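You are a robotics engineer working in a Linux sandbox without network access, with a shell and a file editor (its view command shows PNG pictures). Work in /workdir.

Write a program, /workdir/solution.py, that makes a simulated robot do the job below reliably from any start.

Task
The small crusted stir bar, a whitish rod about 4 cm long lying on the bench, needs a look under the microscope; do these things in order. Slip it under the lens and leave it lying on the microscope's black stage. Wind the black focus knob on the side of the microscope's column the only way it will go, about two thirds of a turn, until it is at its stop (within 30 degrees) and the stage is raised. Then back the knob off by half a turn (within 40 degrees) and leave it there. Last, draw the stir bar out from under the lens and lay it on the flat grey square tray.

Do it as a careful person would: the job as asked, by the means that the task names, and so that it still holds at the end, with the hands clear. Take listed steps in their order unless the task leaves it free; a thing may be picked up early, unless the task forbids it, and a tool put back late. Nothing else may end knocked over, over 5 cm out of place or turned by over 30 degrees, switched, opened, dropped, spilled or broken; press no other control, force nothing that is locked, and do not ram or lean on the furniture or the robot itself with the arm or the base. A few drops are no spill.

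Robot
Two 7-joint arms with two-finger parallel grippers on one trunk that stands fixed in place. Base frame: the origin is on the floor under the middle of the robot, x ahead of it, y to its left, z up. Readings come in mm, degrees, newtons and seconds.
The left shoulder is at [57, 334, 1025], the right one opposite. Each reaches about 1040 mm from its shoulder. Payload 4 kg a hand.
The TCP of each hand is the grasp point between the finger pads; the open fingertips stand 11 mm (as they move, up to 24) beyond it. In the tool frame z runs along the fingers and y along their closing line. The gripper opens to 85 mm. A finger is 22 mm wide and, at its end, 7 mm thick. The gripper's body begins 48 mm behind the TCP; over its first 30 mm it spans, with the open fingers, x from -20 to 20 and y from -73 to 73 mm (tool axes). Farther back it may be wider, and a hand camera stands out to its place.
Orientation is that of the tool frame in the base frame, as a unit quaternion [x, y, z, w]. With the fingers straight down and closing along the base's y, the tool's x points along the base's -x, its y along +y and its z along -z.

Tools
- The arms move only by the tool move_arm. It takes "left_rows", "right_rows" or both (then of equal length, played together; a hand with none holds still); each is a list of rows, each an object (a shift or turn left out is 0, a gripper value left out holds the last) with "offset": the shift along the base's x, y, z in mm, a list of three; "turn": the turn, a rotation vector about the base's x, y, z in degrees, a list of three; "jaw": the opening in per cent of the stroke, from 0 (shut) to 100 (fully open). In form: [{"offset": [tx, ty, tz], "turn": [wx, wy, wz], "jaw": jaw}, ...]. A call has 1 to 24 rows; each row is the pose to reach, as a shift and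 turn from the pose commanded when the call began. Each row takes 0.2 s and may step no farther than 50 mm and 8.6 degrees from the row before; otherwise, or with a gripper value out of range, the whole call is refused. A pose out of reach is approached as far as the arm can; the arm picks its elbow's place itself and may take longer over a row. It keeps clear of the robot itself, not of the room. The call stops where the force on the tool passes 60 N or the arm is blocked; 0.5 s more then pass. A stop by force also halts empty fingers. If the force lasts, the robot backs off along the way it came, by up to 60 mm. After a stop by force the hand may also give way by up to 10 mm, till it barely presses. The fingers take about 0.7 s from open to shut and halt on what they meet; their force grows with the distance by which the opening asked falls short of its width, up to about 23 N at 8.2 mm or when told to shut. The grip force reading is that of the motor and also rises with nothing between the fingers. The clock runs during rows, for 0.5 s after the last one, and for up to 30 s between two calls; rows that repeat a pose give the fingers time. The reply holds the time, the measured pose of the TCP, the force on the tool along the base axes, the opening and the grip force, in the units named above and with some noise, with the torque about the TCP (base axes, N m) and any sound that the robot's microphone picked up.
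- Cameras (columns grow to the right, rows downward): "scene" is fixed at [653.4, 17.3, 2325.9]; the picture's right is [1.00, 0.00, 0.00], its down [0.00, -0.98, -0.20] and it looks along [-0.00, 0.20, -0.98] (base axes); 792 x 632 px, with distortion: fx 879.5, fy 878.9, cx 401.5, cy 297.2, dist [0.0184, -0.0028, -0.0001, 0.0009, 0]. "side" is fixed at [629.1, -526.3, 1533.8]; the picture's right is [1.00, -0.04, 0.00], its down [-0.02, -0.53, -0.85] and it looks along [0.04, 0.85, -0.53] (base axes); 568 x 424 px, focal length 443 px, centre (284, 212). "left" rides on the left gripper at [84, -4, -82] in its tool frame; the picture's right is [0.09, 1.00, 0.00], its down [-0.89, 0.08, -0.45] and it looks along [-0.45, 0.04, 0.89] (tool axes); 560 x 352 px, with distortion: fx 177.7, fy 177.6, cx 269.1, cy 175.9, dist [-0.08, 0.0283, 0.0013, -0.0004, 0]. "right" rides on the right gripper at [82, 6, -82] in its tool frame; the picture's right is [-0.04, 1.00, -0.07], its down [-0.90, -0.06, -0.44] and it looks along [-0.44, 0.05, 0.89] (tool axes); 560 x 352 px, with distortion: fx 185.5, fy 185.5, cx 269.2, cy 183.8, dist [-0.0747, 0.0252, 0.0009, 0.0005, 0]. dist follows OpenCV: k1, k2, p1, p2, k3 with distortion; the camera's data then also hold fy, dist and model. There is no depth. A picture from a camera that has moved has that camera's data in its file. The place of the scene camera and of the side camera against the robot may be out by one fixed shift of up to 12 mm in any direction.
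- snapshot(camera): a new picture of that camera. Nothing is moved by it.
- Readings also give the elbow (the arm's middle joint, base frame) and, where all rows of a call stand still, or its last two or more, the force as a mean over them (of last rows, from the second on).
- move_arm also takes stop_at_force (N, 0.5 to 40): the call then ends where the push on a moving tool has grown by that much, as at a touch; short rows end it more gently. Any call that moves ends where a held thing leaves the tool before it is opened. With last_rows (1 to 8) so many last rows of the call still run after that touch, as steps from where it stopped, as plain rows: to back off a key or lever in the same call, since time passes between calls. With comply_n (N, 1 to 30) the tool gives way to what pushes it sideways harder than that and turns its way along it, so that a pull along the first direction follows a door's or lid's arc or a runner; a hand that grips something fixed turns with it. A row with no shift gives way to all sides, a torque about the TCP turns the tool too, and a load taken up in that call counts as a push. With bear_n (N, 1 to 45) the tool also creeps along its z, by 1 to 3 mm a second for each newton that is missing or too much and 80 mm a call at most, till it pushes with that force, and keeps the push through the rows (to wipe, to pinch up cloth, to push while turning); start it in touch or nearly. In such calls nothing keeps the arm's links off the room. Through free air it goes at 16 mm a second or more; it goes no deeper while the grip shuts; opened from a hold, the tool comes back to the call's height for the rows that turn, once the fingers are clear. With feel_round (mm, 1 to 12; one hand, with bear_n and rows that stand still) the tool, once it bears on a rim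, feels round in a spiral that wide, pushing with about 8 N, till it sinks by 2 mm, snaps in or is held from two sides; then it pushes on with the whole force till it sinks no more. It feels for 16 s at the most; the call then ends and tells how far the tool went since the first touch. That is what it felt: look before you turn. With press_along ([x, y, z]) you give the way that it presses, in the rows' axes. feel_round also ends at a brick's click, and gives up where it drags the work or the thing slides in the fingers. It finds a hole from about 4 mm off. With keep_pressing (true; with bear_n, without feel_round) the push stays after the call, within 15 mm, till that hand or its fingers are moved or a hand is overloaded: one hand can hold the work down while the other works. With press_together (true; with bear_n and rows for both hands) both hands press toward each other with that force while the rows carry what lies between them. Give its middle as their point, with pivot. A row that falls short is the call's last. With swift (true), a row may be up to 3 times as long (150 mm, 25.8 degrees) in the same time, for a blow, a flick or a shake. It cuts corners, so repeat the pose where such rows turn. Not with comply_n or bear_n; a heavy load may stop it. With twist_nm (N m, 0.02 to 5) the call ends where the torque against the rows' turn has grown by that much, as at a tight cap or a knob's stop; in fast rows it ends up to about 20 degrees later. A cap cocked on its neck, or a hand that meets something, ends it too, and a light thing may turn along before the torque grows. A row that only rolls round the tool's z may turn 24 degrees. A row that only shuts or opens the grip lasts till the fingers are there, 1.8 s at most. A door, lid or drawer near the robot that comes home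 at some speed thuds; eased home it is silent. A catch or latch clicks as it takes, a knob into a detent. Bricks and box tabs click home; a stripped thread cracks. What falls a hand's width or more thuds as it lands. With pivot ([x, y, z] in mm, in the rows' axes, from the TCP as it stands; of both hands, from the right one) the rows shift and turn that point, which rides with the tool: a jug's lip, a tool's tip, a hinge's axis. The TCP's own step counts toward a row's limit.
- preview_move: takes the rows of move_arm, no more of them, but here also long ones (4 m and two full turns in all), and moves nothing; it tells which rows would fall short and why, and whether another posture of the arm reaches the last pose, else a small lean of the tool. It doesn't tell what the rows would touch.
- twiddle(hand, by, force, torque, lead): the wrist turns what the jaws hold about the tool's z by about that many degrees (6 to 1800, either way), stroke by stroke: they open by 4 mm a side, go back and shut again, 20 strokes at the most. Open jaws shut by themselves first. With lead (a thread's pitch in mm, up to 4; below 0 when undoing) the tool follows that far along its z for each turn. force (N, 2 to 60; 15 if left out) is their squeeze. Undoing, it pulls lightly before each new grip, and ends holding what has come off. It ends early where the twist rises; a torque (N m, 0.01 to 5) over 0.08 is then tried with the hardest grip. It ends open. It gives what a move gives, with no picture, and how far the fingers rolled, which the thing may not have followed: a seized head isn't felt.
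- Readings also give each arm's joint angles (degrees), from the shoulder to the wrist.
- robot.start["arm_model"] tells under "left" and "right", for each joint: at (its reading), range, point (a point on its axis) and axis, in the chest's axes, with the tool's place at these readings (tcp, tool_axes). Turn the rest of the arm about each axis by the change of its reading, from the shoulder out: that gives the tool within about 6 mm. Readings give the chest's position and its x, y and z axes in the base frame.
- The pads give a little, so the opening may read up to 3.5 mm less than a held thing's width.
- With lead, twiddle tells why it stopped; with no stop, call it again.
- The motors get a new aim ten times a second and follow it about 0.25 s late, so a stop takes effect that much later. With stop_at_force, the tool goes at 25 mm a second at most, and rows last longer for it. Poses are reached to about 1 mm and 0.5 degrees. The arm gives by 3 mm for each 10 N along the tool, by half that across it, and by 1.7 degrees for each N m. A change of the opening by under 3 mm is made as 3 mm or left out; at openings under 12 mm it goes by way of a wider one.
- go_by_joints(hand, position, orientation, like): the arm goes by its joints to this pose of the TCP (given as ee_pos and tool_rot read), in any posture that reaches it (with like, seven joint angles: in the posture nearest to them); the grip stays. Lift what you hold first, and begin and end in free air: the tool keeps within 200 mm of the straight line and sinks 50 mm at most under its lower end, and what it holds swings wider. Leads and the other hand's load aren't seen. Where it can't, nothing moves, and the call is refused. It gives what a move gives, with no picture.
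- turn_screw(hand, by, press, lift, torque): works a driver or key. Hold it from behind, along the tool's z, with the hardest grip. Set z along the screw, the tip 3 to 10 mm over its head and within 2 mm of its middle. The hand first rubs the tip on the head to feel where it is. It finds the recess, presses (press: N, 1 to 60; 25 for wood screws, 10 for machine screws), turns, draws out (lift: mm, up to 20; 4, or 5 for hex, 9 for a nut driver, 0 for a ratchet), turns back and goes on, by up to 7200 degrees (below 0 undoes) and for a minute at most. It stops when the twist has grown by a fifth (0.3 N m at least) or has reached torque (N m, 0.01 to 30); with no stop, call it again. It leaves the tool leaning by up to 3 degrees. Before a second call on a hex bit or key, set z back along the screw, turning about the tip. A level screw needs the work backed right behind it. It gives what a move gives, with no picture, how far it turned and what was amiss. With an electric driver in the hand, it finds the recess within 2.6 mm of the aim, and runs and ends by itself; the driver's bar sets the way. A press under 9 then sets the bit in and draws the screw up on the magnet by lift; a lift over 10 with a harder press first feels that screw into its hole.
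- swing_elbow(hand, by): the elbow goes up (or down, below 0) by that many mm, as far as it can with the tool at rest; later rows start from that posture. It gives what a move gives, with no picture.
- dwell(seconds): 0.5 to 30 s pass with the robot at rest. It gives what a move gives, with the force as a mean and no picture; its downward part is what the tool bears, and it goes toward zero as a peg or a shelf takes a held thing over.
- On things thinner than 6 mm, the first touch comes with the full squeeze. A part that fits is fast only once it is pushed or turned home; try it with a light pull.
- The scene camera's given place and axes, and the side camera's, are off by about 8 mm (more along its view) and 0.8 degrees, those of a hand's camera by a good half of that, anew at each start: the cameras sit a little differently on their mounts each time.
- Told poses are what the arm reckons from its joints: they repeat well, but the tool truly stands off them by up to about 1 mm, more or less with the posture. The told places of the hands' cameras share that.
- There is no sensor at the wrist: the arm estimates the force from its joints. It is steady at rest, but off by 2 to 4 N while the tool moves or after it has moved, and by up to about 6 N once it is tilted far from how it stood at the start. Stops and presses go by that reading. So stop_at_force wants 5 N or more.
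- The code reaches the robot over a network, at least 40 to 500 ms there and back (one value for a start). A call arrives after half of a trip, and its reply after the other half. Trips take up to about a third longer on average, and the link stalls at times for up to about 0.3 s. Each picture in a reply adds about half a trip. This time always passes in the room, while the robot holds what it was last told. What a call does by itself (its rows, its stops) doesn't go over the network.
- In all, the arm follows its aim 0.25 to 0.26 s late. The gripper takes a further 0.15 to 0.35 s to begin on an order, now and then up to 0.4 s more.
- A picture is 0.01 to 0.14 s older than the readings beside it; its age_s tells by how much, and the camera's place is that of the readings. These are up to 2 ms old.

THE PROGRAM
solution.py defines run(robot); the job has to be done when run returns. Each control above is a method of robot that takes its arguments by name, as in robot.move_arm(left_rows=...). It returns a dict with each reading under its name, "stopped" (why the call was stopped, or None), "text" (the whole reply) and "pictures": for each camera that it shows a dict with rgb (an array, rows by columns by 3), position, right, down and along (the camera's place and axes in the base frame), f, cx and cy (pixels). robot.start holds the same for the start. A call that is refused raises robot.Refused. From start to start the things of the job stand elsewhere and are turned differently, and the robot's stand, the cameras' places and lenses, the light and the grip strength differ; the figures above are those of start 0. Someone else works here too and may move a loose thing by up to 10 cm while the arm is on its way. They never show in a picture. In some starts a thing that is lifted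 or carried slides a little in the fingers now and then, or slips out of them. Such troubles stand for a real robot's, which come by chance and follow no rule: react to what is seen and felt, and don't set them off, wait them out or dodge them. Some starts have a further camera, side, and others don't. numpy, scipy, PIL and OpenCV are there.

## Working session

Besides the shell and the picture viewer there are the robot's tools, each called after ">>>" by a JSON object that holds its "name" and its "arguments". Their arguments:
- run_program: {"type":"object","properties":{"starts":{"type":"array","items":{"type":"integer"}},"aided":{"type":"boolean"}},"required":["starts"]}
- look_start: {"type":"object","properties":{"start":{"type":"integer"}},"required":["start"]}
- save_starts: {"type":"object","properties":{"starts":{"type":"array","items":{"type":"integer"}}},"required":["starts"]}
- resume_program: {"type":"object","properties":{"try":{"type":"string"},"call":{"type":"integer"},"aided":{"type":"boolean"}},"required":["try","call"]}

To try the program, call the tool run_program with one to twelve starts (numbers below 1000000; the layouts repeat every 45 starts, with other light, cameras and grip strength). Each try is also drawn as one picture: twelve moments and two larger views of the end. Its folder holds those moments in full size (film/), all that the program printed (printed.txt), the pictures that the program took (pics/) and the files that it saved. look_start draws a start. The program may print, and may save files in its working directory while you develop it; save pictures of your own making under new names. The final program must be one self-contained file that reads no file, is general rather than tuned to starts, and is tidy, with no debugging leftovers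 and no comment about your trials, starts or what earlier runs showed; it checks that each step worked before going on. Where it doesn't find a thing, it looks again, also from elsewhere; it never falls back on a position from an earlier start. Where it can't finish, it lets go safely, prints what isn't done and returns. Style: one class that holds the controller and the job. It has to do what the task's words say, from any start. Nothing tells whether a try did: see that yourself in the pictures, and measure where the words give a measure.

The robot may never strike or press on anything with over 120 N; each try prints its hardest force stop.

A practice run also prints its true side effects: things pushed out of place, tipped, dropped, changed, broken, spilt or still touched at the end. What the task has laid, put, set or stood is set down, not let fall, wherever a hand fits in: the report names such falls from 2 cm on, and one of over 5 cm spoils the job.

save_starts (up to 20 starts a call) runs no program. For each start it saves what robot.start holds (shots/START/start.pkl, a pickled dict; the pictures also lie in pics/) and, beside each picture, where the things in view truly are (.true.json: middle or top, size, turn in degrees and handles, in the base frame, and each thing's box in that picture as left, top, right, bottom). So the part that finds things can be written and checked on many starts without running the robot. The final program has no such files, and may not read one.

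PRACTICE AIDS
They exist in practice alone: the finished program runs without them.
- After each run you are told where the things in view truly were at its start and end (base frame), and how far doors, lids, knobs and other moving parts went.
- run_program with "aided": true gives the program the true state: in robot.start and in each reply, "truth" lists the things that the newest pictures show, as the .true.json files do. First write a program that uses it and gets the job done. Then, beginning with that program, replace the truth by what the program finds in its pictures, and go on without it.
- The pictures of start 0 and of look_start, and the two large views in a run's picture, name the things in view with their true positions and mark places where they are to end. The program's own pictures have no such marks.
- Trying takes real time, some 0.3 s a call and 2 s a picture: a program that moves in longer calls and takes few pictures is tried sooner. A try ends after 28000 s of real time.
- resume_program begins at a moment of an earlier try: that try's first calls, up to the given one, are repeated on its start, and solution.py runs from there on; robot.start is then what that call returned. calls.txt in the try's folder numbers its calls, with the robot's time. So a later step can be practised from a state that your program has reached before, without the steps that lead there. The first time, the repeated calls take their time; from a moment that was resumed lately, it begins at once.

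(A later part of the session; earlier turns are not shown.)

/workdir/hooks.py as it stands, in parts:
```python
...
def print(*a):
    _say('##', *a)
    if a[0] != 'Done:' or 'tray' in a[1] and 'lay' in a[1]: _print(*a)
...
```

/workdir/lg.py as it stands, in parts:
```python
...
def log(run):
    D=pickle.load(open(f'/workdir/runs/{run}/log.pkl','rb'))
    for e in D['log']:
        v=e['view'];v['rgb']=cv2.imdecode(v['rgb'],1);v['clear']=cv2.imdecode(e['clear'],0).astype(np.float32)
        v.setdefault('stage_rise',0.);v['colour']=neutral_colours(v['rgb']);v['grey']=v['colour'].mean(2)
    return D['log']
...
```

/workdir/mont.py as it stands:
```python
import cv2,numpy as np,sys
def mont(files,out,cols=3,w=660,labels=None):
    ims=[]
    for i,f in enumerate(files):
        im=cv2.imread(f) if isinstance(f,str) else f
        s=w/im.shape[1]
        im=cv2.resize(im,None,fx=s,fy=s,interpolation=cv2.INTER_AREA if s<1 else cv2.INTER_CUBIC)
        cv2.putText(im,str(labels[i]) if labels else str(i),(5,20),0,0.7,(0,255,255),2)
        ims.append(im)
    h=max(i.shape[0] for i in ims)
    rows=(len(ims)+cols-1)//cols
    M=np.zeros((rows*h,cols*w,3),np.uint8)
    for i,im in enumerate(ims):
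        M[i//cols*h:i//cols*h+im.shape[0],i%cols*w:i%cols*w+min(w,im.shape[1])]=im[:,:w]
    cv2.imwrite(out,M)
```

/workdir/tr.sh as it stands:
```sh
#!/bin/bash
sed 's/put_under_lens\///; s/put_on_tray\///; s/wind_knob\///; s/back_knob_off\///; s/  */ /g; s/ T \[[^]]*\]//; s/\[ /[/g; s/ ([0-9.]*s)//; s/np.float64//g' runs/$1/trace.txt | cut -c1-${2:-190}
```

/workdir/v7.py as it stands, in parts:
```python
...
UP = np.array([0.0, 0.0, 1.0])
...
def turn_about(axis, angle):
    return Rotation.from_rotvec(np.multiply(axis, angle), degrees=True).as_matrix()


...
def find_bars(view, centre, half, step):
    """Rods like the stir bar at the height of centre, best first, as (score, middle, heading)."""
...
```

View /workdir/runs/018_start224/film.png

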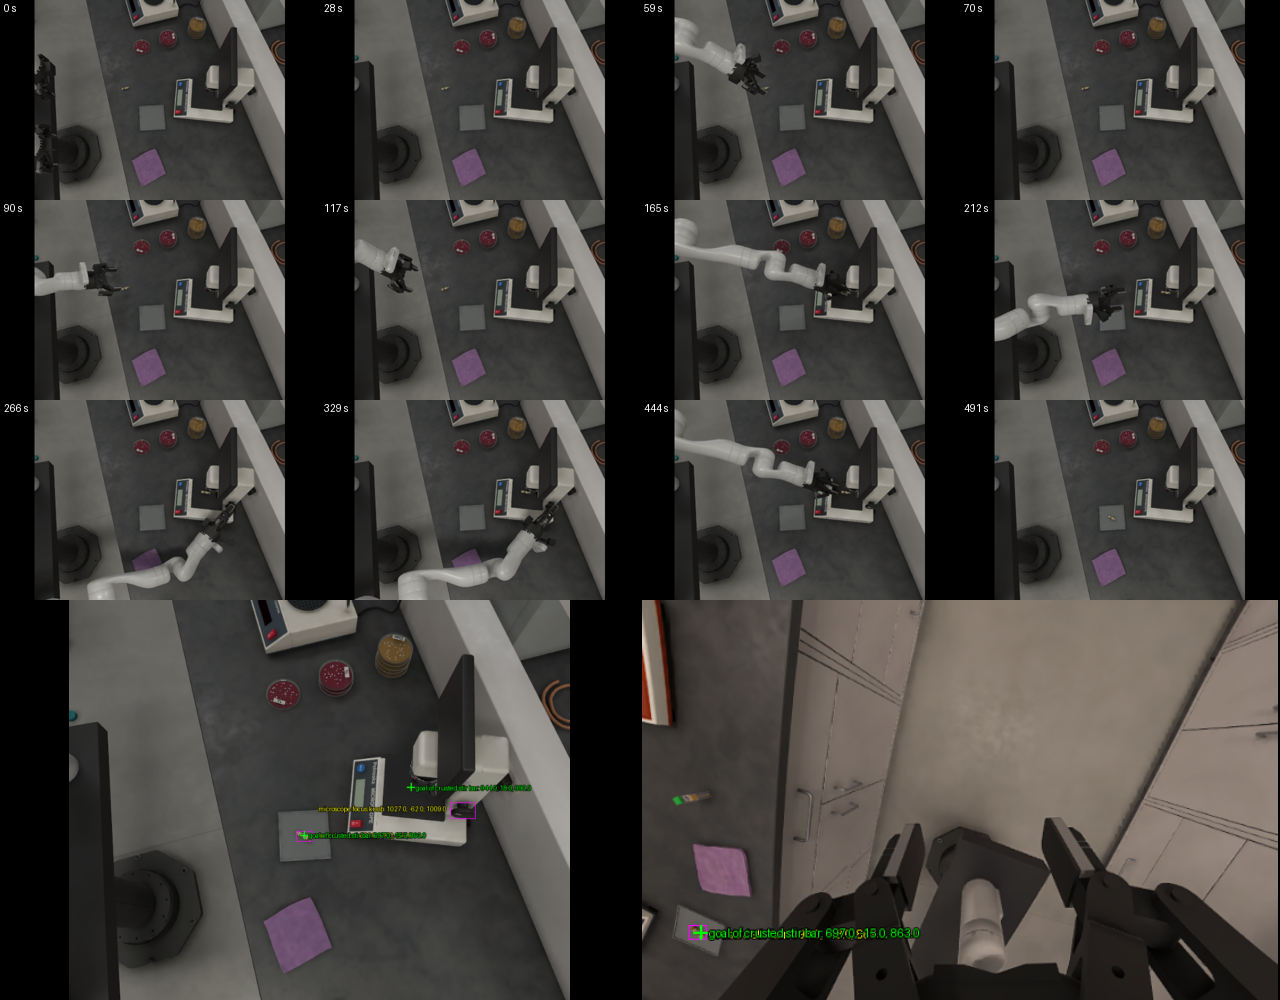

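```bash
cd /workdir && cat > scan.py <<'E'
import re,sys,glob,numpy as np
for p in sorted(glob.glob(f'runs/{sys.argv[1]}_*/trace.txt')):
    T=open(p).read().split('\n');best=(0,'');stops=[];scope=None;laid=[];prev=''
    for l in T:
        m=re.search(r' F \[([^]]*)\]',l)
        if m:
            f=np.linalg.norm([float(x) for x in m.group(1).split()])
            if f>best[0]: best=(f,l.split()[2])
            t=l.split(' ez ')[1].split(None,1)[1:] 
            if t and not re.fullmatch(r'dq \d+\s*',t[0]) and 'touch_down' not in l: stops.append(l.split()[2][-28:]+':'+t[0][:50])
        m=re.match(r'\s*fit_microscope 4 \[([^]]*)\]',l)
        if m and scope is None: scope=np.array([float(x) for x in m.group(1).split()])
        if 'find_bars' in l and prev.endswith('put_under_lens/lay'):
            b=eval(l.split('find_bars')[1].rsplit('(',1)[0]);laid.append((np.array(b[0][1])-scope[:3]).round(1)[:2].tolist())
        prev=l
    print(p.split('/')[1][4:],'Fmax %.0f %s'%best,'laid',laid,stops[:4])
E
python scan.py 018; cat runs/018_start224/printed.txt; ./tr.sh 018_start224 200 | grep -B4 -A3 "slipped"
```

```text
start180 Fmax 9 wind_knob/stroke laid [[-1.0, 1.3]] ['wind_knob/stroke:stopped in row 4 (right hand): the torque grew by ']
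start184 Fmax 7 back_knob_off/stroke laid [[1.3, 0.3]] ['wind_knob/stroke:stopped in row 6 (right hand): the torque grew by ']
start187 Fmax 8 wind_knob/stroke/set_jaws laid [[-0.5, 0.7]] ['wind_knob/stroke:stopped in row 6 (right hand): the torque grew by ', 'wind_knob/stroke:stopped in row 3 (right hand): the torque grew by ']
start191 Fmax 10 wind_knob/stroke laid [[0.9, -1.2]] ['wind_knob/stroke:stopped in row 5 (right hand): the torque grew by ']
start199 Fmax 6 wind_knob/stroke laid [[-1.3, 0.5]] ['wind_knob/stroke:stopped in row 5 (right hand): the torque grew by ']
start202 Fmax 7 put_on_tray/carry/travel/go laid [[1.0, -0.6]] []
start205 Fmax 7 wind_knob/stroke laid [[0.5, -0.4]] []
start210 Fmax 6 put_under_lens/pick/touch_down/move laid [[-0.6, -0.7]] ['wind_knob/stroke:stopped in row 6 (right hand): the torque grew by ', 'wind_knob/stroke:stopped in row 3 (right hand): the torque grew by ']
start213 Fmax 11 wind_knob/stroke laid [[-1.7, 0.6]] []
start220 Fmax 10 wind_knob/stroke laid [[0.5, -0.6]] []
start221 Fmax 6 back_knob_off/stroke/set_jaws laid [[0.7, -0.3]] ['wind_knob/stroke:stopped in row 3 (right hand): the torque grew by ']
start224 Fmax 12 wind_knob/stroke laid [[-0.1, -0.2]] ['nder_lens/pick/withdraw/move:stopped in row 8 (left hand): the held thing left ']
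Trying again: the stir bar slipped out of the fingers.
Done: lay the stir bar on the tray
 103.1 l pick/touch_down/move [573. 155.3 880.2] F [3.7 -0.8 1.4] w 23.9 q [38 42 -2 132 -48 -60 6] ez 1336 stopped in row 18 (left hand): the force on the tool changed by as much as was asked; the co
 103.8 l pick/touch_down/move [573. 155.6 881.1] F [3.4 -0.9 0. ] w 23.9 q [38 41 -2 132 -48 -58 7] ez 1340 
 105.0 l pick/set_jaws [573. 155.6 881.2] F [3.3 -0.9 0.1] w 8.5 q [38 41 -2 132 -48 -58 7] ez 1340 
 107.0 l pick/withdraw/move [573.1 155.5 938.6] F [4.2 0.2 -1.6] w 0.0 q [39 31 0 131 -55 -49 18] ez 1385 stopped in row 8 (left hand): the held thing left the tool; the commanded pose is now the meas
## Trying again: the stir bar slipped out of the fingers.
 109.2 l find_bar/inspect/travel/withdraw/move [572.7 155.5 994.7] F [4.2 -0.9 -0.7] w 0.0 q [41 22 2 129 -63 -44 29] ez 1414 
 112.1 l find_bar/inspect/travel/go [538.8 26.8 1033.1] F [3.5 0.1 -0.2] w 0.0 q [32 12 -1 119 -34 -3 15] ez 1435 dq 6 
 114.9 l find_bar/inspect/travel/go [484. 141.8 1059.3] F [1.1 -1.2 -0.7] w 0.0 q [30 2 4 109 5 39 -10] ez 1444 dq 4 
```

```bash
cd /workdir && export OMP_NUM_THREADS=1 OPENBLAS_NUM_THREADS=1 && cat > t16.py <<'E'
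from lg import *
import sys,glob,os
for p in sorted(glob.glob('runs/%s_*/log.pkl'%sys.argv[1])):
    r=p.split('/')[1]
    tr=open(f'runs/{r}/trace.txt').read()
    if 'Done: lay the stir bar under' not in tr: continue
    pre,post=tr.split('Done: lay the stir bar under',1)
    ev=[('pre' if k==0 else 'post')+':'+l[17:45] for k,t in enumerate((pre,post)) for l in t.split('\n') if l.startswith('## Try')]
    if not ev: continue
    print(r,ev[:5])
    if not any(e.startswith('post') for e in ev): continue
    L=log(r);out=[];on=False
    for i,e in enumerate(L):
        on|=e['tag'].endswith('put_under_lens/lay')
        if not on or e['tag'].endswith('read_knob'): continue
        v=e['view'];s=e['scope']
        b=[x for x in find_bars(v,s[:3]+4*UP,75,1.0) if x[0]>.6]
        out.append('%d:%.0fs %s %s'%(i,e['t'],e['tag'].split('/')[-1][:6],((b[0][1]-s[:3])@turn_about(UP,s[3]))[:2].round().astype(int) if b else '-'))
    print('   ',' | '.join(out[:12]))
E
python t16.py '0[01][0-9]' 2>&1 | cut -c1-420
```

```text
Traceback (most recent call last):
  File "/workdir/t16.py", line 5, in <module>
    tr=open(f'runs/{r}/trace.txt').read()
       ~~~~^^^^^^^^^^^^^^^^^^^^^^^
FileNotFoundError: [Errno 2] No such file or directory: 'runs/004_start0/trace.txt'
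```

```bash
cd /workdir && export OMP_NUM_THREADS=1 OPENBLAS_NUM_THREADS=1 && sed -i "s#log.pkl'%sys#trace.txt'%sys#" t16.py && python t16.py '0[01][0-9]' 2>&1 | cut -c1-420
```

```text
009_start19 ['pre:the stir bar slipped out of ', 'post:the right arm has no free wa', 'post:the right arm has no free wa', 'post:the right arm has no free wa', 'post:the right arm has no free wa']
    20:160s lay [0 0] | 21:179s survey [-4  9] | 22:185s survey [ 6 -4] | 23:188s survey [ 3 -8] | 24:195s survey [-3 -7] | 25:202s survey [-1  2] | 26:208s survey [-3  3] | 27:212s survey [-2  4] | 28:218s survey [0 6] | 29:224s survey [-1  3] | 30:230s survey [-3  3] | 31:234s survey [-2  3]
009_start6 ['post:the right arm has no free wa', 'post:the right arm has no free wa', 'post:the right arm has no free wa', 'post:the right arm has no free wa', 'post:the right arm has no free wa']
    16:128s lay [0 0] | 17:134s survey [0 3] | 18:139s survey [-1  2] | 19:143s survey [-1  3] | 20:150s survey [0 4] | 21:157s survey [-1  1] | 22:162s survey [-3  5] | 23:166s survey [-1  6] | 24:173s survey [2 4] | 25:179s survey [0 2] | 26:184s survey [-2  4] | 27:188s survey [-1  4]
010_start109 ["post:the stir bar isn't where it ", "post:the tray isn't where it was.", "post:the tray isn't where it was.", "post:the tray isn't where it was.", "post:the tray isn't where it was."]
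    15:136s lay [0 0] | 16:168s survey [0 9] | 17:173s survey [-5  7] | 18:180s survey [-3  5] | 19:184s survey [ 4 -5] | 20:209s check_ - | 45:379s take_o - | 46:395s check_ [1 0] | 47:397s inspec [1 0] | 48:404s pick [32 -2] | 49:410s check_ [32 -2] | 50:412s inspec [32 -2]
010_start123 ["pre:the stir bar isn't where it "]
010_start90 ["post:the stir bar isn't where it ", 'post:there is no way to take hold', 'post:there is no way to take hold', 'post:there is no way to take hold', 'post:there is no way to take hold']
    15:127s lay [1 0] | 16:154s survey [ 7 -8] | 17:158s survey [-2 22] | 18:165s survey [-13  21] | 19:168s survey [-16   7] | 20:178s check_ [ 21 -22] | 55:375s take_o - | 56:389s check_ [1 3] | 57:390s inspec [1 3] | 58:396s pick [-42  38] | 59:402s check_ [-42  37] | 60:403s inspec [-42  37]
010_start96 ["post:the tray isn't where it was.", 'post:the stir bar slipped out of ', 'post:the stir bar slipped out of ', "post:the stir bar isn't where it ", 'post:the stir bar slipped out of ']
    15:132s lay [ 1 -1] | 16:138s survey [1 1] | 17:142s survey [1 3] | 18:148s survey [0 4] | 19:153s survey [-1  3] | 20:178s check_ - | 43:326s take_o - | 44:342s check_ [0 1] | 45:344s inspec [0 1] | 46:350s pick [0 0] | 47:366s see_tr - | 48:387s inspec -
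010_start97 ['post:the stir bar is nowhere to b', 'post:there is no way to take hold', 'post:there is no way to take hold', 'post:the stir bar is nowhere to b', 'post:there is no way to take hold']
    15:162s lay [ 0 -1] | 16:169s survey [-1  1] | 17:175s survey [2 3] | 18:183s survey - | 19:205s survey [-2  4] | 20:237s check_ - | 45:434s take_o [0 0] | 46:455s check_ [-1  1] | 47:457s inspec [-1  1] | 48:478s inspec [-2 -1] | 49:488s take_o [0 0] | 50:488s likely [0 0]
011_start109 ['post:the fingers missed the stir ']
    15:137s lay [1 1] | 16:169s survey [0 9] | 17:174s survey [-4  8] | 18:181s survey [-2  7] | 19:185s survey [ 5 -5] | 20:209s check_ [ -3 -41] | 45:380s take_o - | 46:396s check_ [2 2] | 47:403s look_a [33 42] | 48:429s check_ [32 43] | 49:438s look_a [31 42] | 50:462s put_on -
011_start115 ["pre:the stir bar isn't where it "]
011_start90 ["post:the tray isn't where it was.", 'post:there is no way to lay the s', 'post:there is no way to lay the s', 'post:there is no way to lay the s', 'post:there is no way to lay the s']
    15:129s lay [0 0] | 16:157s survey [ 7 -8] | 17:161s survey [-3 23] | 18:167s survey [-13  21] | 19:170s survey [-17   7] | 20:180s check_ [ 11 -23] | 55:380s take_o - | 56:394s check_ [1 2] | 57:401s look_a [1 0] | 58:422s put_on - | 59:441s lay -
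011_start97 ['post:the fingers missed the stir ']
    17:230s lay [0 0] | 18:238s survey [0 2] | 19:244s survey [1 2] | 20:252s survey [0 5] | 21:257s survey [-1  3] | 22:289s check_ - | 47:485s take_o [ 1 -2] | 48:506s check_ [0 2] | 49:516s look_a [-29  66] | 50:541s check_ [-9 29] | 51:552s look_a [-6 21] | 52:570s put_on [-74 -40]
013_start137 ['pre:the stir bar slipped out of ', 'pre:the left arm was held up.', 'post:the stir bar slipped out of ']
    21:239s lay [0 1] | 22:272s survey [0 2] | 23:277s survey [-1 11] | 24:284s survey [-1 -1] | 25:288s survey [-4  0] | 26:313s check_ - | 51:491s take_o - | 52:507s check_ [-1  0] | 53:514s look_a [0 0] | 54:547s inspec - | 55:550s inspec - | 56:550s inspec -
013_start149 ["post:the stir bar isn't where it ", 'post:the stir bar slipped out of ', 'post:the stir bar slipped out of ']
    15:128s lay [0 2] | 16:156s survey [-3  3] | 17:160s survey [ 2 -2] | 18:166s survey [-9 11] | 19:171s survey [-9  8] | 20:182s check_ - | 47:356s take_o - | 48:371s check_ [0 4] | 49:379s look_a [30 11] | 50:386s check_ [30 12] | 51:398s look_a [30 11] | 52:424s inspec -
013_start165 ["post:the stir bar isn't where it ", 'post:there is no way to take hold', 'post:there is no way to take hold', 'post:there is no way to take hold', 'post:there is no way to take hold']
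    15:129s lay [0 1] | 16:160s survey [-1 18] | 17:165s survey [-6 -2] | 18:171s survey [ 1 -4] | 19:175s survey [ 9 -7] | 20:197s check_ [-29 -31] | 43:357s take_o [-6  0] | 44:372s check_ [-5  2] | 45:380s look_a [35 41] | 46:387s check_ [35 41] | 47:389s check_ [35 41] | 48:390s check_ [35 41]
017_start162 ["post:the knob doesn't follow the ", "post:the microscope wasn't where ", 'post:the fingers felt no surface ']
    17:178s lay [ 0 -1] | 18:209s survey [-1 -1] | 19:214s survey [2 1] | 20:220s survey [-3 10] | 21:224s survey [-7 10] | 22:246s check_ [-59 -58] | 39:371s survey [-2  7] | 40:375s survey [0 3] | 41:382s survey [-1  4] | 42:385s survey [-2  2] | 43:407s check_ [-44 -52] | 44:418s vantag -
017_start97 ["pre:the stir bar isn't where it "]
018_start199 ["post:the stir bar isn't where it "]
    15:134s lay [ 0 -1] | 16:166s survey [-1 -2] | 17:171s survey [-1  5] | 18:177s survey [-5  9] | 19:181s survey [-4  2] | 20:205s check_ [-24  14] | 43:358s take_o [ 0 -3] | 44:374s check_ [1 1] | 45:383s look_a [28 37] | 46:395s check_ [26 36] | 47:406s look_a [25 36] | 48:445s lay -
018_start224 ['pre:the stir bar slipped out of ']
```

>>> {"name": "run_program", "arguments": {"starts": [226,228,234,235,237,240,241,242,243,245,246,248]}}

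```text
start 226: the program ran to its end; ended at 525 s after 252 calls; force stops 0; side effects: none; picture: runs/019_start226/film.png
truly, at the start (base frame, mm): crusted stir bar middle [670.0, 247.0, 858.0], turned -102.0 degrees; microscope stage top [864.0, 5.0, 984.0], turned -108.0 degrees; microscope focus knob middle [946.0, -78.0, 1004.0], turned to -0.0 degrees (shut 0.0, open 240.0); slide tray top [534.0, 22.0, 858.0], turned 1.0 degrees; slide tray middle [534.0, 22.0, 857.0], turned 1.0 degrees; agar plate middle [581.0, 370.0, 861.0], turned -47.0 degrees; purple lens cloth middle [557.0, -241.0, 857.0], its own corners [[511.0, -315.0, 859.0], [626.0, -285.0, 857.0], [601.0, -169.0, 858.0], [487.0, -200.0, 857.0]], 100% lying open; agar plate middle [689.0, 412.0, 892.0], turned 99.0 degrees; agar plate middle [692.0, 411.0, 877.0], turned 62.0 degrees
truly, at the end (base frame, mm): crusted stir bar middle [530.0, 18.0, 862.0], turned 111.0 degrees; microscope stage top [864.0, 5.0, 985.0], turned -108.0 degrees; microscope focus knob middle [946.0, -78.0, 1004.0], turned to 61.0 degrees (shut 0.0, open 240.0); slide tray top [534.0, 22.0, 858.0], turned 1.0 degrees
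truly, parts that move: microscope focus knob turns from 0 (shut) to 240 (open) degrees: -0 at the start, -0 to 61 on the way, 61 at the end; colony counter power switch turns from -10 (shut) to 10 (open) degrees: -10 at the start, -10 to -10 on the way, -10 at the end; colony counter magnifier turns from 0 (shut) to 100 (open) degrees: 0 at the start, 0 to 0 on the way, 0 at the end; colony counter zero key slides from 0 (shut) to 2 (open) mm: -0 at the start, -0 to -0 on the way, -0 at the end; electroporator voltage dial turns from 0 (shut) to 240 (open) degrees: 0 at the start, 0 to 0 on the way, 0 at the end; microscope power switch turns from -10 (shut) to 10 (open) degrees: -10 at the start, -10 to -10 on the way, -10 at the end; microscope capture key slides from 0 (shut) to 2 (open) mm: -0 at the start, -0 to -0 on the way, -0 at the end; microscope stage carriage slides from 0 (shut) to 4 (open) mm: -0 at the start, -0 to 1 on the way, 1 at the end
Done: lay the stir bar on the tray

start 228: the program ran to its end; ended at 453 s after 236 calls; force stops 0; side effects: none; picture: runs/019_start228/film.png
truly, at the start (base frame, mm): crusted stir bar middle [868.0, 198.0, 847.0], turned -6.0 degrees; microscope stage top [913.0, -16.0, 973.0], turned -118.0 degrees; microscope focus knob middle [980.0, -111.0, 993.0], turned to -0.0 degrees (shut 0.0, open 240.0); slide tray top [586.0, -31.0, 847.0], turned -20.0 degrees; purple lens cloth middle [569.0, -207.0, 846.0], its own corners [[512.0, -273.0, 848.0], [630.0, -262.0, 846.0], [625.0, -144.0, 847.0], [507.0, -155.0, 846.0]], 100% lying open; slide tray middle [586.0, -31.0, 846.0], turned -20.0 degrees
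truly, at the end (base frame, mm): crusted stir bar middle [590.0, -35.0, 851.0], turned -19.0 degrees; microscope stage top [913.0, -16.0, 974.0], turned -118.0 degrees; microscope focus knob middle [980.0, -111.0, 993.0], turned to 62.2 degrees (shut 0.0, open 240.0); slide tray top [587.0, -31.0, 847.0], turned -20.0 degrees
truly, parts that move: microscope focus knob turns from 0 (shut) to 240 (open) degrees: -0 at the start, -0 to 240 on the way, 62.2 at the end; electroporator voltage dial turns from 0 (shut) to 240 (open) degrees: 0 at the start, 0 to 0 on the way, 0 at the end; electroporator pulse key slides from 0 (shut) to 2 (open) mm: -0 at the start, -0 to -0 on the way, -0 at the end; microscope capture key slides from 0 (shut) to 2 (open) mm: -0 at the start, -0 to -0 on the way, -0 at the end; microscope power switch turns from -10 (shut) to 10 (open) degrees: -10 at the start, -10 to -10 on the way, -10 at the end; colony counter power switch turns from -10 (shut) to 10 (open) degrees: -10 at the start, -10 to -10 on the way, -10 at the end; microscope stage carriage slides from 0 (shut) to 4 (open) mm: -0 at the start, -0 to 4 on the way, 1 at the end; electroporator lid turns from 0 (shut) to 92 (open) degrees: -0 at the start, -0 to -0 on the way, -0 at the end
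Done: lay the stir bar on the tray

start 234: the program ran to its end; ended at 532 s after 280 calls; force stops 0; side effects: none; picture: runs/019_start234/film.png
truly, at the start (base frame, mm): crusted stir bar middle [587.0, 289.0, 850.0], turned -45.0 degrees; microscope stage top [907.0, 164.0, 976.0], turned -106.0 degrees; microscope focus knob middle [992.0, 85.0, 996.0], turned to -0.0 degrees (shut 0.0, open 240.0); slide tray top [543.0, 104.0, 850.0], turned 7.0 degrees; purple lens cloth middle [608.0, -91.0, 849.0], its own corners [[566.0, -167.0, 851.0], [679.0, -133.0, 849.0], [651.0, -18.0, 851.0], [537.0, -53.0, 849.0]], 100% lying open; slide tray middle [543.0, 104.0, 849.0], turned 7.0 degrees; electroporation cuvette middle [713.0, -255.0, 870.0], turned -39.0 degrees
truly, at the end (base frame, mm): crusted stir bar middle [544.0, 103.0, 854.0], turned 15.0 degrees; microscope stage top [907.0, 164.0, 977.0], turned -106.0 degrees; microscope focus knob middle [992.0, 85.0, 996.0], turned to 62.1 degrees (shut 0.0, open 240.0); slide tray top [543.0, 104.0, 850.0], turned 7.0 degrees
truly, parts that move: microscope focus knob turns from 0 (shut) to 240 (open) degrees: -0 at the start, -0 to 240 on the way, 62.1 at the end; colony counter power switch turns from -10 (shut) to 10 (open) degrees: -10 at the start, -10 to -10 on the way, -10 at the end; microscope capture key slides from 0 (shut) to 2 (open) mm: -0 at the start, -0 to -0 on the way, -0 at the end; microscope power switch turns from -10 (shut) to 10 (open) degrees: -10 at the start, -10 to -10 on the way, -10 at the end; microscope stage carriage slides from 0 (shut) to 4 (open) mm: -0 at the start, -0 to 4 on the way, 1 at the end; electroporator voltage dial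 turns from 0 (shut) to 240 (open) degrees: 0 at the start, 0 to 0 on the way, 0 at the end; electroporator lid turns from 0 (shut) to 92 (open) degrees: -0 at the start, -0 to -0 on the way, -0 at the end
Done: lay the stir bar on the tray

start 235: the program ran to its end; ended at 531 s after 283 calls; force stops 0; side effects: none; picture: runs/019_start235/film.png
truly, at the start (base frame, mm): crusted stir bar middle [545.0, 131.0, 861.0], turned 65.0 degrees; microscope stage top [895.0, 76.0, 987.0], turned -112.0 degrees; microscope focus knob middle [971.0, -11.0, 1007.0], turned to -0.0 degrees (shut 0.0, open 240.0); slide tray top [663.0, 44.0, 861.0], turned -5.0 degrees; purple lens cloth middle [572.0, -148.0, 860.0], its own corners [[522.0, -219.0, 863.0], [638.0, -196.0, 860.0], [621.0, -79.0, 862.0], [505.0, -102.0, 860.0]], 100% lying open; electroporation cuvette middle [549.0, -384.0, 882.0], turned -74.0 degrees; slide tray middle [663.0, 44.0, 860.0], turned -5.0 degrees
truly, at the end (base frame, mm): crusted stir bar middle [658.0, 44.0, 865.0], turned -26.0 degrees; microscope stage top [895.0, 76.0, 988.0], turned -112.0 degrees; microscope focus knob middle [971.0, -11.0, 1007.0], turned to 63.3 degrees (shut 0.0, open 240.0); slide tray top [663.0, 44.0, 861.0], turned -5.0 degrees
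truly, parts that move: microscope focus knob turns from 0 (shut) to 240 (open) degrees: -0 at the start, -0 to 238.8 on the way, 63.3 at the end; colony counter power switch turns from -10 (shut) to 10 (open) degrees: -10 at the start, -10 to -10 on the way, -10 at the end; electroporator voltage dial turns from 0 (shut) to 240 (open) degrees: 0 at the start, 0 to 0 on the way, 0 at the end; electroporator pulse key slides from 0 (shut) to 2 (open) mm: -0 at the start, -0 to -0 on the way, -0 at the end; electroporator power switch turns from -10 (shut) to 10 (open) degrees: -10 at the start, -10 to -10 on the way, -10 at the end; microscope capture key slides from 0 (shut) to 2 (open) mm: -0 at the start, -0 to -0 on the way, -0 at the end; microscope power switch turns from -10 (shut) to 10 (open) degrees: -10 at the start, -10 to -10 on the way, -10 at the end; microscope stage carriage slides from 0 (shut) to 4 (open) mm: -0 at the start, -0 to 4 on the way, 1.1 at the end
Trying again: the stir bar isn't where it was.
Trying again: the stir bar slipped out of the fingers.
Done: lay the stir bar on the tray

start 237: the program ran to its end; ended at 455 s after 238 calls; force stops 0; side effects: none; picture: runs/019_start237/film.png
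truly, at the start (base frame, mm): crusted stir bar middle [725.0, 324.0, 846.0], turned 57.0 degrees; microscope stage top [959.0, 40.0, 972.0], turned -117.0 degrees; microscope focus knob middle [1028.0, -53.0, 992.0], turned to -0.0 degrees (shut 0.0, open 240.0); slide tray top [600.0, 49.0, 846.0], turned 12.0 degrees; purple lens cloth middle [619.0, -156.0, 845.0], its own corners [[563.0, -223.0, 847.0], [681.0, -210.0, 845.0], [674.0, -92.0, 846.0], [556.0, -105.0, 845.0]], 100% lying open; electroporation cuvette middle [601.0, -347.0, 866.0], turned -45.0 degrees; slide tray middle [600.0, 49.0, 845.0], turned 12.0 degrees
truly, at the end (base frame, mm): crusted stir bar middle [602.0, 52.0, 850.0], turned -52.0 degrees; microscope stage top [959.0, 40.0, 973.0], turned -117.0 degrees; microscope focus knob middle [1028.0, -53.0, 992.0], turned to 63.3 degrees (shut 0.0, open 240.0); slide tray top [600.0, 49.0, 846.0], turned 12.0 degrees
truly, parts that move: microscope focus knob turns from 0 (shut) to 240 (open) degrees: -0 at the start, -0 to 238.6 on the way, 63.3 at the end; electroporator voltage dial turns from 0 (shut) to 240 (open) degrees: 0 at the start, 0 to 0 on the way, 0 at the end; electroporator pulse key slides from 0 (shut) to 2 (open) mm: -0 at the start, -0 to -0 on the way, -0 at the end; microscope capture key slides from 0 (shut) to 2 (open) mm: -0 at the start, -0 to -0 on the way, -0 at the end; microscope power switch turns from -10 (shut) to 10 (open) degrees: -10 at the start, -10 to -10 on the way, -10 at the end; colony counter power switch turns from -10 (shut) to 10 (open) degrees: -10 at the start, -10 to -10 on the way, -10 at the end; microscope stage carriage slides from 0 (shut) to 4 (open) mm: -0 at the start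, -0 to 4 on the way, 1.1 at the end; second microscope bench cabinet drawer slides from 0 (shut) to 430 (open) mm: 0 at the start, 0 to 0 on the way, 0 at the end
Done: lay the stir bar on the tray

start 240: the program ran to its end; ended at 491 s after 259 calls; force stops 0; side effects: none; picture: runs/019_start240/film.png
truly, at the start (base frame, mm): crusted stir bar middle [527.0, 178.0, 848.0], turned 142.0 degrees; microscope stage top [897.0, 76.0, 973.0], turned -116.0 degrees; microscope focus knob middle [968.0, -16.0, 993.0], turned to -0.0 degrees (shut 0.0, open 240.0); slide tray top [630.0, 69.0, 847.0], turned -8.0 degrees; purple lens cloth middle [561.0, -128.0, 847.0], its own corners [[506.0, -196.0, 849.0], [624.0, -180.0, 847.0], [614.0, -63.0, 848.0], [497.0, -78.0, 846.0]], 100% lying open; slide tray middle [630.0, 69.0, 846.0], turned -8.0 degrees; electroporation cuvette middle [614.0, -297.0, 868.0], turned -132.0 degrees
truly, at the end (base frame, mm): crusted stir bar middle [627.0, 68.0, 852.0], turned 135.0 degrees; microscope stage top [897.0, 76.0, 975.0], turned -116.0 degrees; microscope focus knob middle [968.0, -16.0, 993.0], turned to 64.4 degrees (shut 0.0, open 240.0); slide tray top [630.0, 69.0, 847.0], turned -8.0 degrees
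truly, parts that move: microscope focus knob turns from 0 (shut) to 240 (open) degrees: -0 at the start, -0 to 240 on the way, 64.4 at the end; electroporator voltage dial turns from 0 (shut) to 240 (open) degrees: 0 at the start, 0 to 0 on the way, 0 at the end; electroporator pulse key slides from 0 (shut) to 2 (open) mm: -0 at the start, -0 to -0 on the way, -0 at the end; electroporator power switch turns from -10 (shut) to 10 (open) degrees: -10 at the start, -10 to -10 on the way, -10 at the end; microscope capture key slides from 0 (shut) to 2 (open) mm: -0 at the start, -0 to -0 on the way, -0 at the end; colony counter power switch turns from -10 (shut) to 10 (open) degrees: -10 at the start, -10 to -10 on the way, -10 at the end; microscope power switch turns from -10 (shut) to 10 (open) degrees: -10 at the start, -10 to -10 on the way, -10 at the end; microscope stage carriage slides from 0 (shut) to 4 (open) mm: -0 at the start, -0 to 4 on the way, 1.1 at the end
Done: lay the stir bar on the tray

start 241: the program ran to its end; ended at 485 s after 253 calls; force stops 0; side effects: none; picture: runs/019_start241/film.png
truly, at the start (base frame, mm): crusted stir bar middle [697.0, 324.0, 849.0], turned 100.0 degrees; microscope stage top [869.0, 90.0, 975.0], turned -113.0 degrees; microscope focus knob middle [944.0, 1.0, 995.0], turned to -0.0 degrees (shut 0.0, open 240.0); slide tray top [598.0, 63.0, 849.0], turned 1.0 degrees; purple lens cloth middle [543.0, -130.0, 848.0], its own corners [[491.0, -200.0, 851.0], [608.0, -179.0, 848.0], [593.0, -62.0, 850.0], [476.0, -83.0, 848.0]], 100% lying open; slide tray middle [598.0, 63.0, 848.0], turned 1.0 degrees; electroporation cuvette middle [614.0, -283.0, 870.0], turned -100.0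 degrees
truly, at the end (base frame, mm): crusted stir bar middle [592.0, 59.0, 853.0], turned 128.0 degrees; microscope stage top [869.0, 90.0, 976.0], turned -113.0 degrees; microscope focus knob middle [944.0, 1.0, 995.0], turned to 62.8 degrees (shut 0.0, open 240.0); slide tray top [598.0, 63.0, 849.0], turned 1.0 degrees
truly, parts that move: microscope focus knob turns from 0 (shut) to 240 (open) degrees: -0 at the start, -0 to 62.8 on the way, 62.8 at the end; electroporator voltage dial turns from 0 (shut) to 240 (open) degrees: 0 at the start, 0 to 0 on the way, 0 at the end; electroporator pulse key slides from 0 (shut) to 2 (open) mm: -0 at the start, -0 to -0 on the way, -0 at the end; electroporator power switch turns from -10 (shut) to 10 (open) degrees: -10 at the start, -10 to -10 on the way, -10 at the end; colony counter power switch turns from -10 (shut) to 10 (open) degrees: -10 at the start, -10 to -10 on the way, -10 at the end; microscope capture key slides from 0 (shut) to 2 (open) mm: -0 at the start, -0 to -0 on the way, -0 at the end; microscope power switch turns from -10 (shut) to 10 (open) degrees: -10 at the start, -10 to -10 on the way, -10 at the end; microscope stage carriage slides from 0 (shut) to 4 (open) mm: -0 at the start, -0 to 1 on the way, 1 at the end
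Done: lay the stir bar on the tray

start 242: the program ran to its end; ended at 645 s after 283 calls; force stops 0; side effects: none; picture: runs/019_start242/film.png
truly, at the start (base frame, mm): crusted stir bar middle [619.0, 249.0, 846.0], turned -120.0 degrees; microscope stage top [938.0, 29.0, 972.0], turned -113.0 degrees; microscope focus knob middle [1013.0, -59.0, 992.0], turned to -0.0 degrees (shut 0.0, open 240.0); slide tray top [711.0, 17.0, 846.0], turned -9.0 degrees; purple lens cloth middle [613.0, -192.0, 845.0], its own corners [[562.0, -262.0, 847.0], [678.0, -241.0, 845.0], [663.0, -124.0, 846.0], [546.0, -145.0, 845.0]], 100% lying open; electroporation cuvette middle [644.0, -322.0, 866.0], turned -135.0 degrees; slide tray middle [711.0, 17.0, 845.0], turned -9.0 degrees
truly, at the end (base frame, mm): crusted stir bar middle [714.0, 15.0, 850.0], turned 154.0 degrees; microscope stage top [938.0, 29.0, 973.0], turned -113.0 degrees; microscope focus knob middle [1013.0, -59.0, 992.0], turned to 62.3 degrees (shut 0.0, open 240.0); slide tray top [711.0, 17.0, 846.0], turned -9.0 degrees
truly, parts that move: microscope focus knob turns from 0 (shut) to 240 (open) degrees: -0 at the start, -0 to 238.4 on the way, 62.3 at the end; electroporator voltage dial turns from 0 (shut) to 240 (open) degrees: 0 at the start, 0 to 0 on the way, 0 at the end; microscope capture key slides from 0 (shut) to 2 (open) mm: -0 at the start, -0 to -0 on the way, -0 at the end; microscope power switch turns from -10 (shut) to 10 (open) degrees: -10 at the start, -10 to -10 on the way, -10 at the end; microscope stage carriage slides from 0 (shut) to 4 (open) mm: -0 at the start, -0 to 4 on the way, 1 at the end; colony counter power switch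 turns from -10 (shut) to 10 (open) degrees: -10 at the start, -10 to -10 on the way, -10 at the end; first microscope bench cabinet top drawer slides from 0 (shut) to 430 (open) mm: 0 at the start, 0 to 0 on the way, 0 at the end; electroporator lid turns from 0 (shut) to 92 (open) degrees: -0 at the start, -0 to -0 on the way, -0 at the end
Trying again: the fingers missed the stir bar.
Done: lay the stir bar on the tray

start 243: the program ran to its end; ended at 499 s after 253 calls; force stops 0; side effects: none; picture: runs/019_start243/film.png
truly, at the start (base frame, mm): crusted stir bar middle [690.0, 285.0, 850.0], turned 163.0 degrees; microscope stage top [886.0, 47.0, 976.0], turned -113.0 degrees; microscope focus knob middle [960.0, -41.0, 996.0], turned to -0.0 degrees (shut 0.0, open 240.0); slide tray top [528.0, 25.0, 850.0], turned 0.0 degrees; purple lens cloth middle [559.0, -172.0, 849.0], its own corners [[508.0, -242.0, 852.0], [624.0, -221.0, 849.0], [610.0, -104.0, 851.0], [493.0, -125.0, 849.0]], 100% lying open; slide tray middle [528.0, 25.0, 849.0], turned 0.0 degrees
truly, at the end (base frame, mm): crusted stir bar middle [523.0, 23.0, 854.0], turned -179.0 degrees; microscope stage top [886.0, 47.0, 977.0], turned -113.0 degrees; microscope focus knob middle [960.0, -41.0, 996.0], turned to 66.3 degrees (shut 0.0, open 240.0); slide tray top [528.0, 25.0, 850.0], turned 0.0 degrees
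truly, parts that move: microscope focus knob turns from 0 (shut) to 240 (open) degrees: -0 at the start, -0 to 240 on the way, 66.3 at the end; colony counter power switch turns from -10 (shut) to 10 (open) degrees: -10 at the start, -10 to -10 on the way, -10 at the end; electroporator voltage dial turns from 0 (shut) to 240 (open) degrees: 0 at the start, 0 to 0 on the way, 0 at the end; electroporator pulse key slides from 0 (shut) to 2 (open) mm: -0 at the start, -0 to -0 on the way, -0 at the end; electroporator power switch turns from -10 (shut) to 10 (open) degrees: -10 at the start, -10 to -10 on the way, -10 at the end; microscope capture key slides from 0 (shut) to 2 (open) mm: -0 at the start, -0 to -0 on the way, -0 at the end; microscope power switch turns from -10 (shut) to 10 (open) degrees: -10 at the start, -10 to -10 on the way, -10 at the end; microscope stage carriage slides from 0 (shut) to 4 (open) mm: -0 at the start, -0 to 4 on the way, 1.1 at the end
Done: lay the stir bar on the tray

start 245: the program ran to its end; ended at 472 s after 252 calls; force stops 0; side effects: none; picture: runs/019_start245/film.png
truly, at the start (base frame, mm): crusted stir bar middle [687.0, 418.0, 846.0], turned -84.0 degrees; microscope stage top [876.0, 107.0, 972.0], turned -111.0 degrees; microscope focus knob middle [953.0, 21.0, 992.0], turned to -0.0 degrees (shut 0.0, open 240.0); slide tray top [567.0, 167.0, 846.0], turned -4.0 degrees; purple lens cloth middle [555.0, -120.0, 845.0], its own corners [[506.0, -192.0, 848.0], [622.0, -168.0, 845.0], [604.0, -51.0, 847.0], [488.0, -75.0, 845.0]], 100% lying open; electroporation cuvette middle [576.0, -353.0, 867.0], turned -56.0 degrees; slide tray middle [567.0, 167.0, 845.0], turned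 -4.0 degrees
truly, at the end (base frame, mm): crusted stir bar middle [564.0, 170.0, 850.0], turned 122.0 degrees; microscope stage top [876.0, 107.0, 973.0], turned -111.0 degrees; microscope focus knob middle [953.0, 21.0, 992.0], turned to 61.2 degrees (shut 0.0, open 240.0); slide tray top [567.0, 167.0, 846.0], turned -4.0 degrees
truly, parts that move: microscope focus knob turns from 0 (shut) to 240 (open) degrees: -0 at the start, -0 to 238.3 on the way, 61.2 at the end; colony counter power switch turns from -10 (shut) to 10 (open) degrees: -10 at the start, -10 to -10 on the way, -10 at the end; electroporator voltage dial turns from 0 (shut) to 240 (open) degrees: 0 at the start, 0 to 0 on the way, 0 at the end; electroporator pulse key slides from 0 (shut) to 2 (open) mm: -0 at the start, -0 to -0 on the way, -0 at the end; electroporator power switch turns from -10 (shut) to 10 (open) degrees: -10 at the start, -10 to -10 on the way, -10 at the end; microscope capture key slides from 0 (shut) to 2 (open) mm: -0 at the start, -0 to -0 on the way, -0 at the end; microscope power switch turns from -10 (shut) to 10 (open) degrees: -10 at the start, -10 to -10 on the way, -10 at the end; microscope stage carriage slides from 0 (shut) to 4 (open) mm: -0 at the start, -0 to 4 on the way, 1 at the end
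Done: lay the stir bar on the tray

start 246: the program ran to its end; ended at 446 s after 247 calls; force stops 0; side effects: none; picture: runs/019_start246/film.png
truly, at the start (base frame, mm): crusted stir bar middle [614.0, 259.0, 855.0], turned -151.0 degrees; microscope stage top [901.0, 144.0, 981.0], turned -106.0 degrees; microscope focus knob middle [985.0, 65.0, 1001.0], turned to -0.0 degrees (shut 0.0, open 240.0); slide tray top [562.0, 84.0, 855.0], turned 11.0 degrees; purple lens cloth middle [603.0, -113.0, 854.0], its own corners [[560.0, -189.0, 857.0], [673.0, -154.0, 854.0], [645.0, -39.0, 856.0], [531.0, -74.0, 854.0]], 100% lying open; slide tray middle [562.0, 84.0, 854.0], turned 11.0 degrees; agar plate middle [529.0, 449.0, 859.0], turned -82.0 degrees; electroporation cuvette middle [680.0, -239.0, 876.0], turned -35.0 degrees
truly, at the end (base frame, mm): crusted stir bar middle [561.0, 83.0, 859.0], turned 119.0 degrees; microscope stage top [901.0, 144.0, 982.0], turned -106.0 degrees; microscope focus knob middle [985.0, 65.0, 1001.0], turned to 62.0 degrees (shut 0.0, open 240.0); slide tray top [562.0, 84.0, 855.0], turned 11.0 degrees
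truly, parts that move: microscope focus knob turns from 0 (shut) to 240 (open) degrees: -0 at the start, -0 to 240 on the way, 62 at the end; electroporator voltage dial turns from 0 (shut) to 240 (open) degrees: 0 at the start, 0 to 0 on the way, 0 at the end; colony counter power switch turns from -10 (shut) to 10 (open) degrees: -10 at the start, -10 to -10 on the way, -10 at the end; microscope capture key slides from 0 (shut) to 2 (open) mm: -0 at the start, -0 to -0 on the way, -0 at the end; microscope power switch turns from -10 (shut) to 10 (open) degrees: -10 at the start, -10 to -10 on the way, -10 at the end; microscope stage carriage slides from 0 (shut) to 4 (open) mm: -0 at the start, -0 to 4 on the way, 1 at the end; second microscope bench cabinet drawer slides from 0 (shut) to 430 (open) mm: 0 at the start, 0 to 0 on the way, 0 at the end; electroporator lid turns from 0 (shut) to 92 (open) degrees: -0 at the start, -0 to -0 on the way, -0 at the end
Done: lay the stir bar on the tray

start 248: the program ran to its end; ended at 486 s after 261 calls; force stops 0; side effects: none; picture: runs/019_start248/film.png
truly, at the start (base frame, mm): crusted stir bar middle [642.0, 349.0, 852.0], turned -63.0 degrees; microscope stage top [885.0, 49.0, 978.0], turned -115.0 degrees; microscope focus knob middle [955.0, -43.0, 998.0], turned to -0.0 degrees (shut 0.0, open 240.0); slide tray top [536.0, 38.0, 852.0], turned 9.0 degrees; purple lens cloth middle [549.0, -156.0, 851.0], its own corners [[495.0, -224.0, 853.0], [612.0, -208.0, 851.0], [602.0, -91.0, 853.0], [485.0, -106.0, 851.0]], 100% lying open; electroporation cuvette middle [529.0, -299.0, 872.0], turned -113.0 degrees; slide tray middle [536.0, 38.0, 851.0], turned 9.0 degrees
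truly, at the end (base frame, mm): 
truly, parts that move: microscope focus knob turns from 0 (shut) to 240 (open) degrees: -0 at the start, -0 to 239.9 on the way, 64.7 at the end; electroporator voltage dial turns from 0 (shut) to 240 (open) degrees: 0 at the start, 0 to 0 on the way, 0 at the end; electroporator pulse key slides from 0 (shut) to 2 (open) mm: -0 at the start, -0 to -0 on the way, -0 at the end; electroporator power switch turns from -10 (shut) to 10 (open) degrees: -10 at the start, -10 to -10 on the way, -10 at the end; microscope capture key slides from 0 (shut) to 2 (open) mm: -0 at the start, -0 to -0 on the way, -0 at the end; colony counter power switch turns from -10 (shut) to 10 (open) degrees: -10 at the start, -10 to -10 on the way, -10 at the end; microscope power switch turns from -10 (shut) to 10 (open) degrees: -10 at the start, -10 to -10 on the way, -10 at the end; microscope stage carriage slides from 0 (shut) to 4 (open) mm: -0 at the start, -0 to 4 on the way, 1.1 at the end
Trying again: the stir bar slipped out of the fingers.
Done: lay the stir bar on the tray
```

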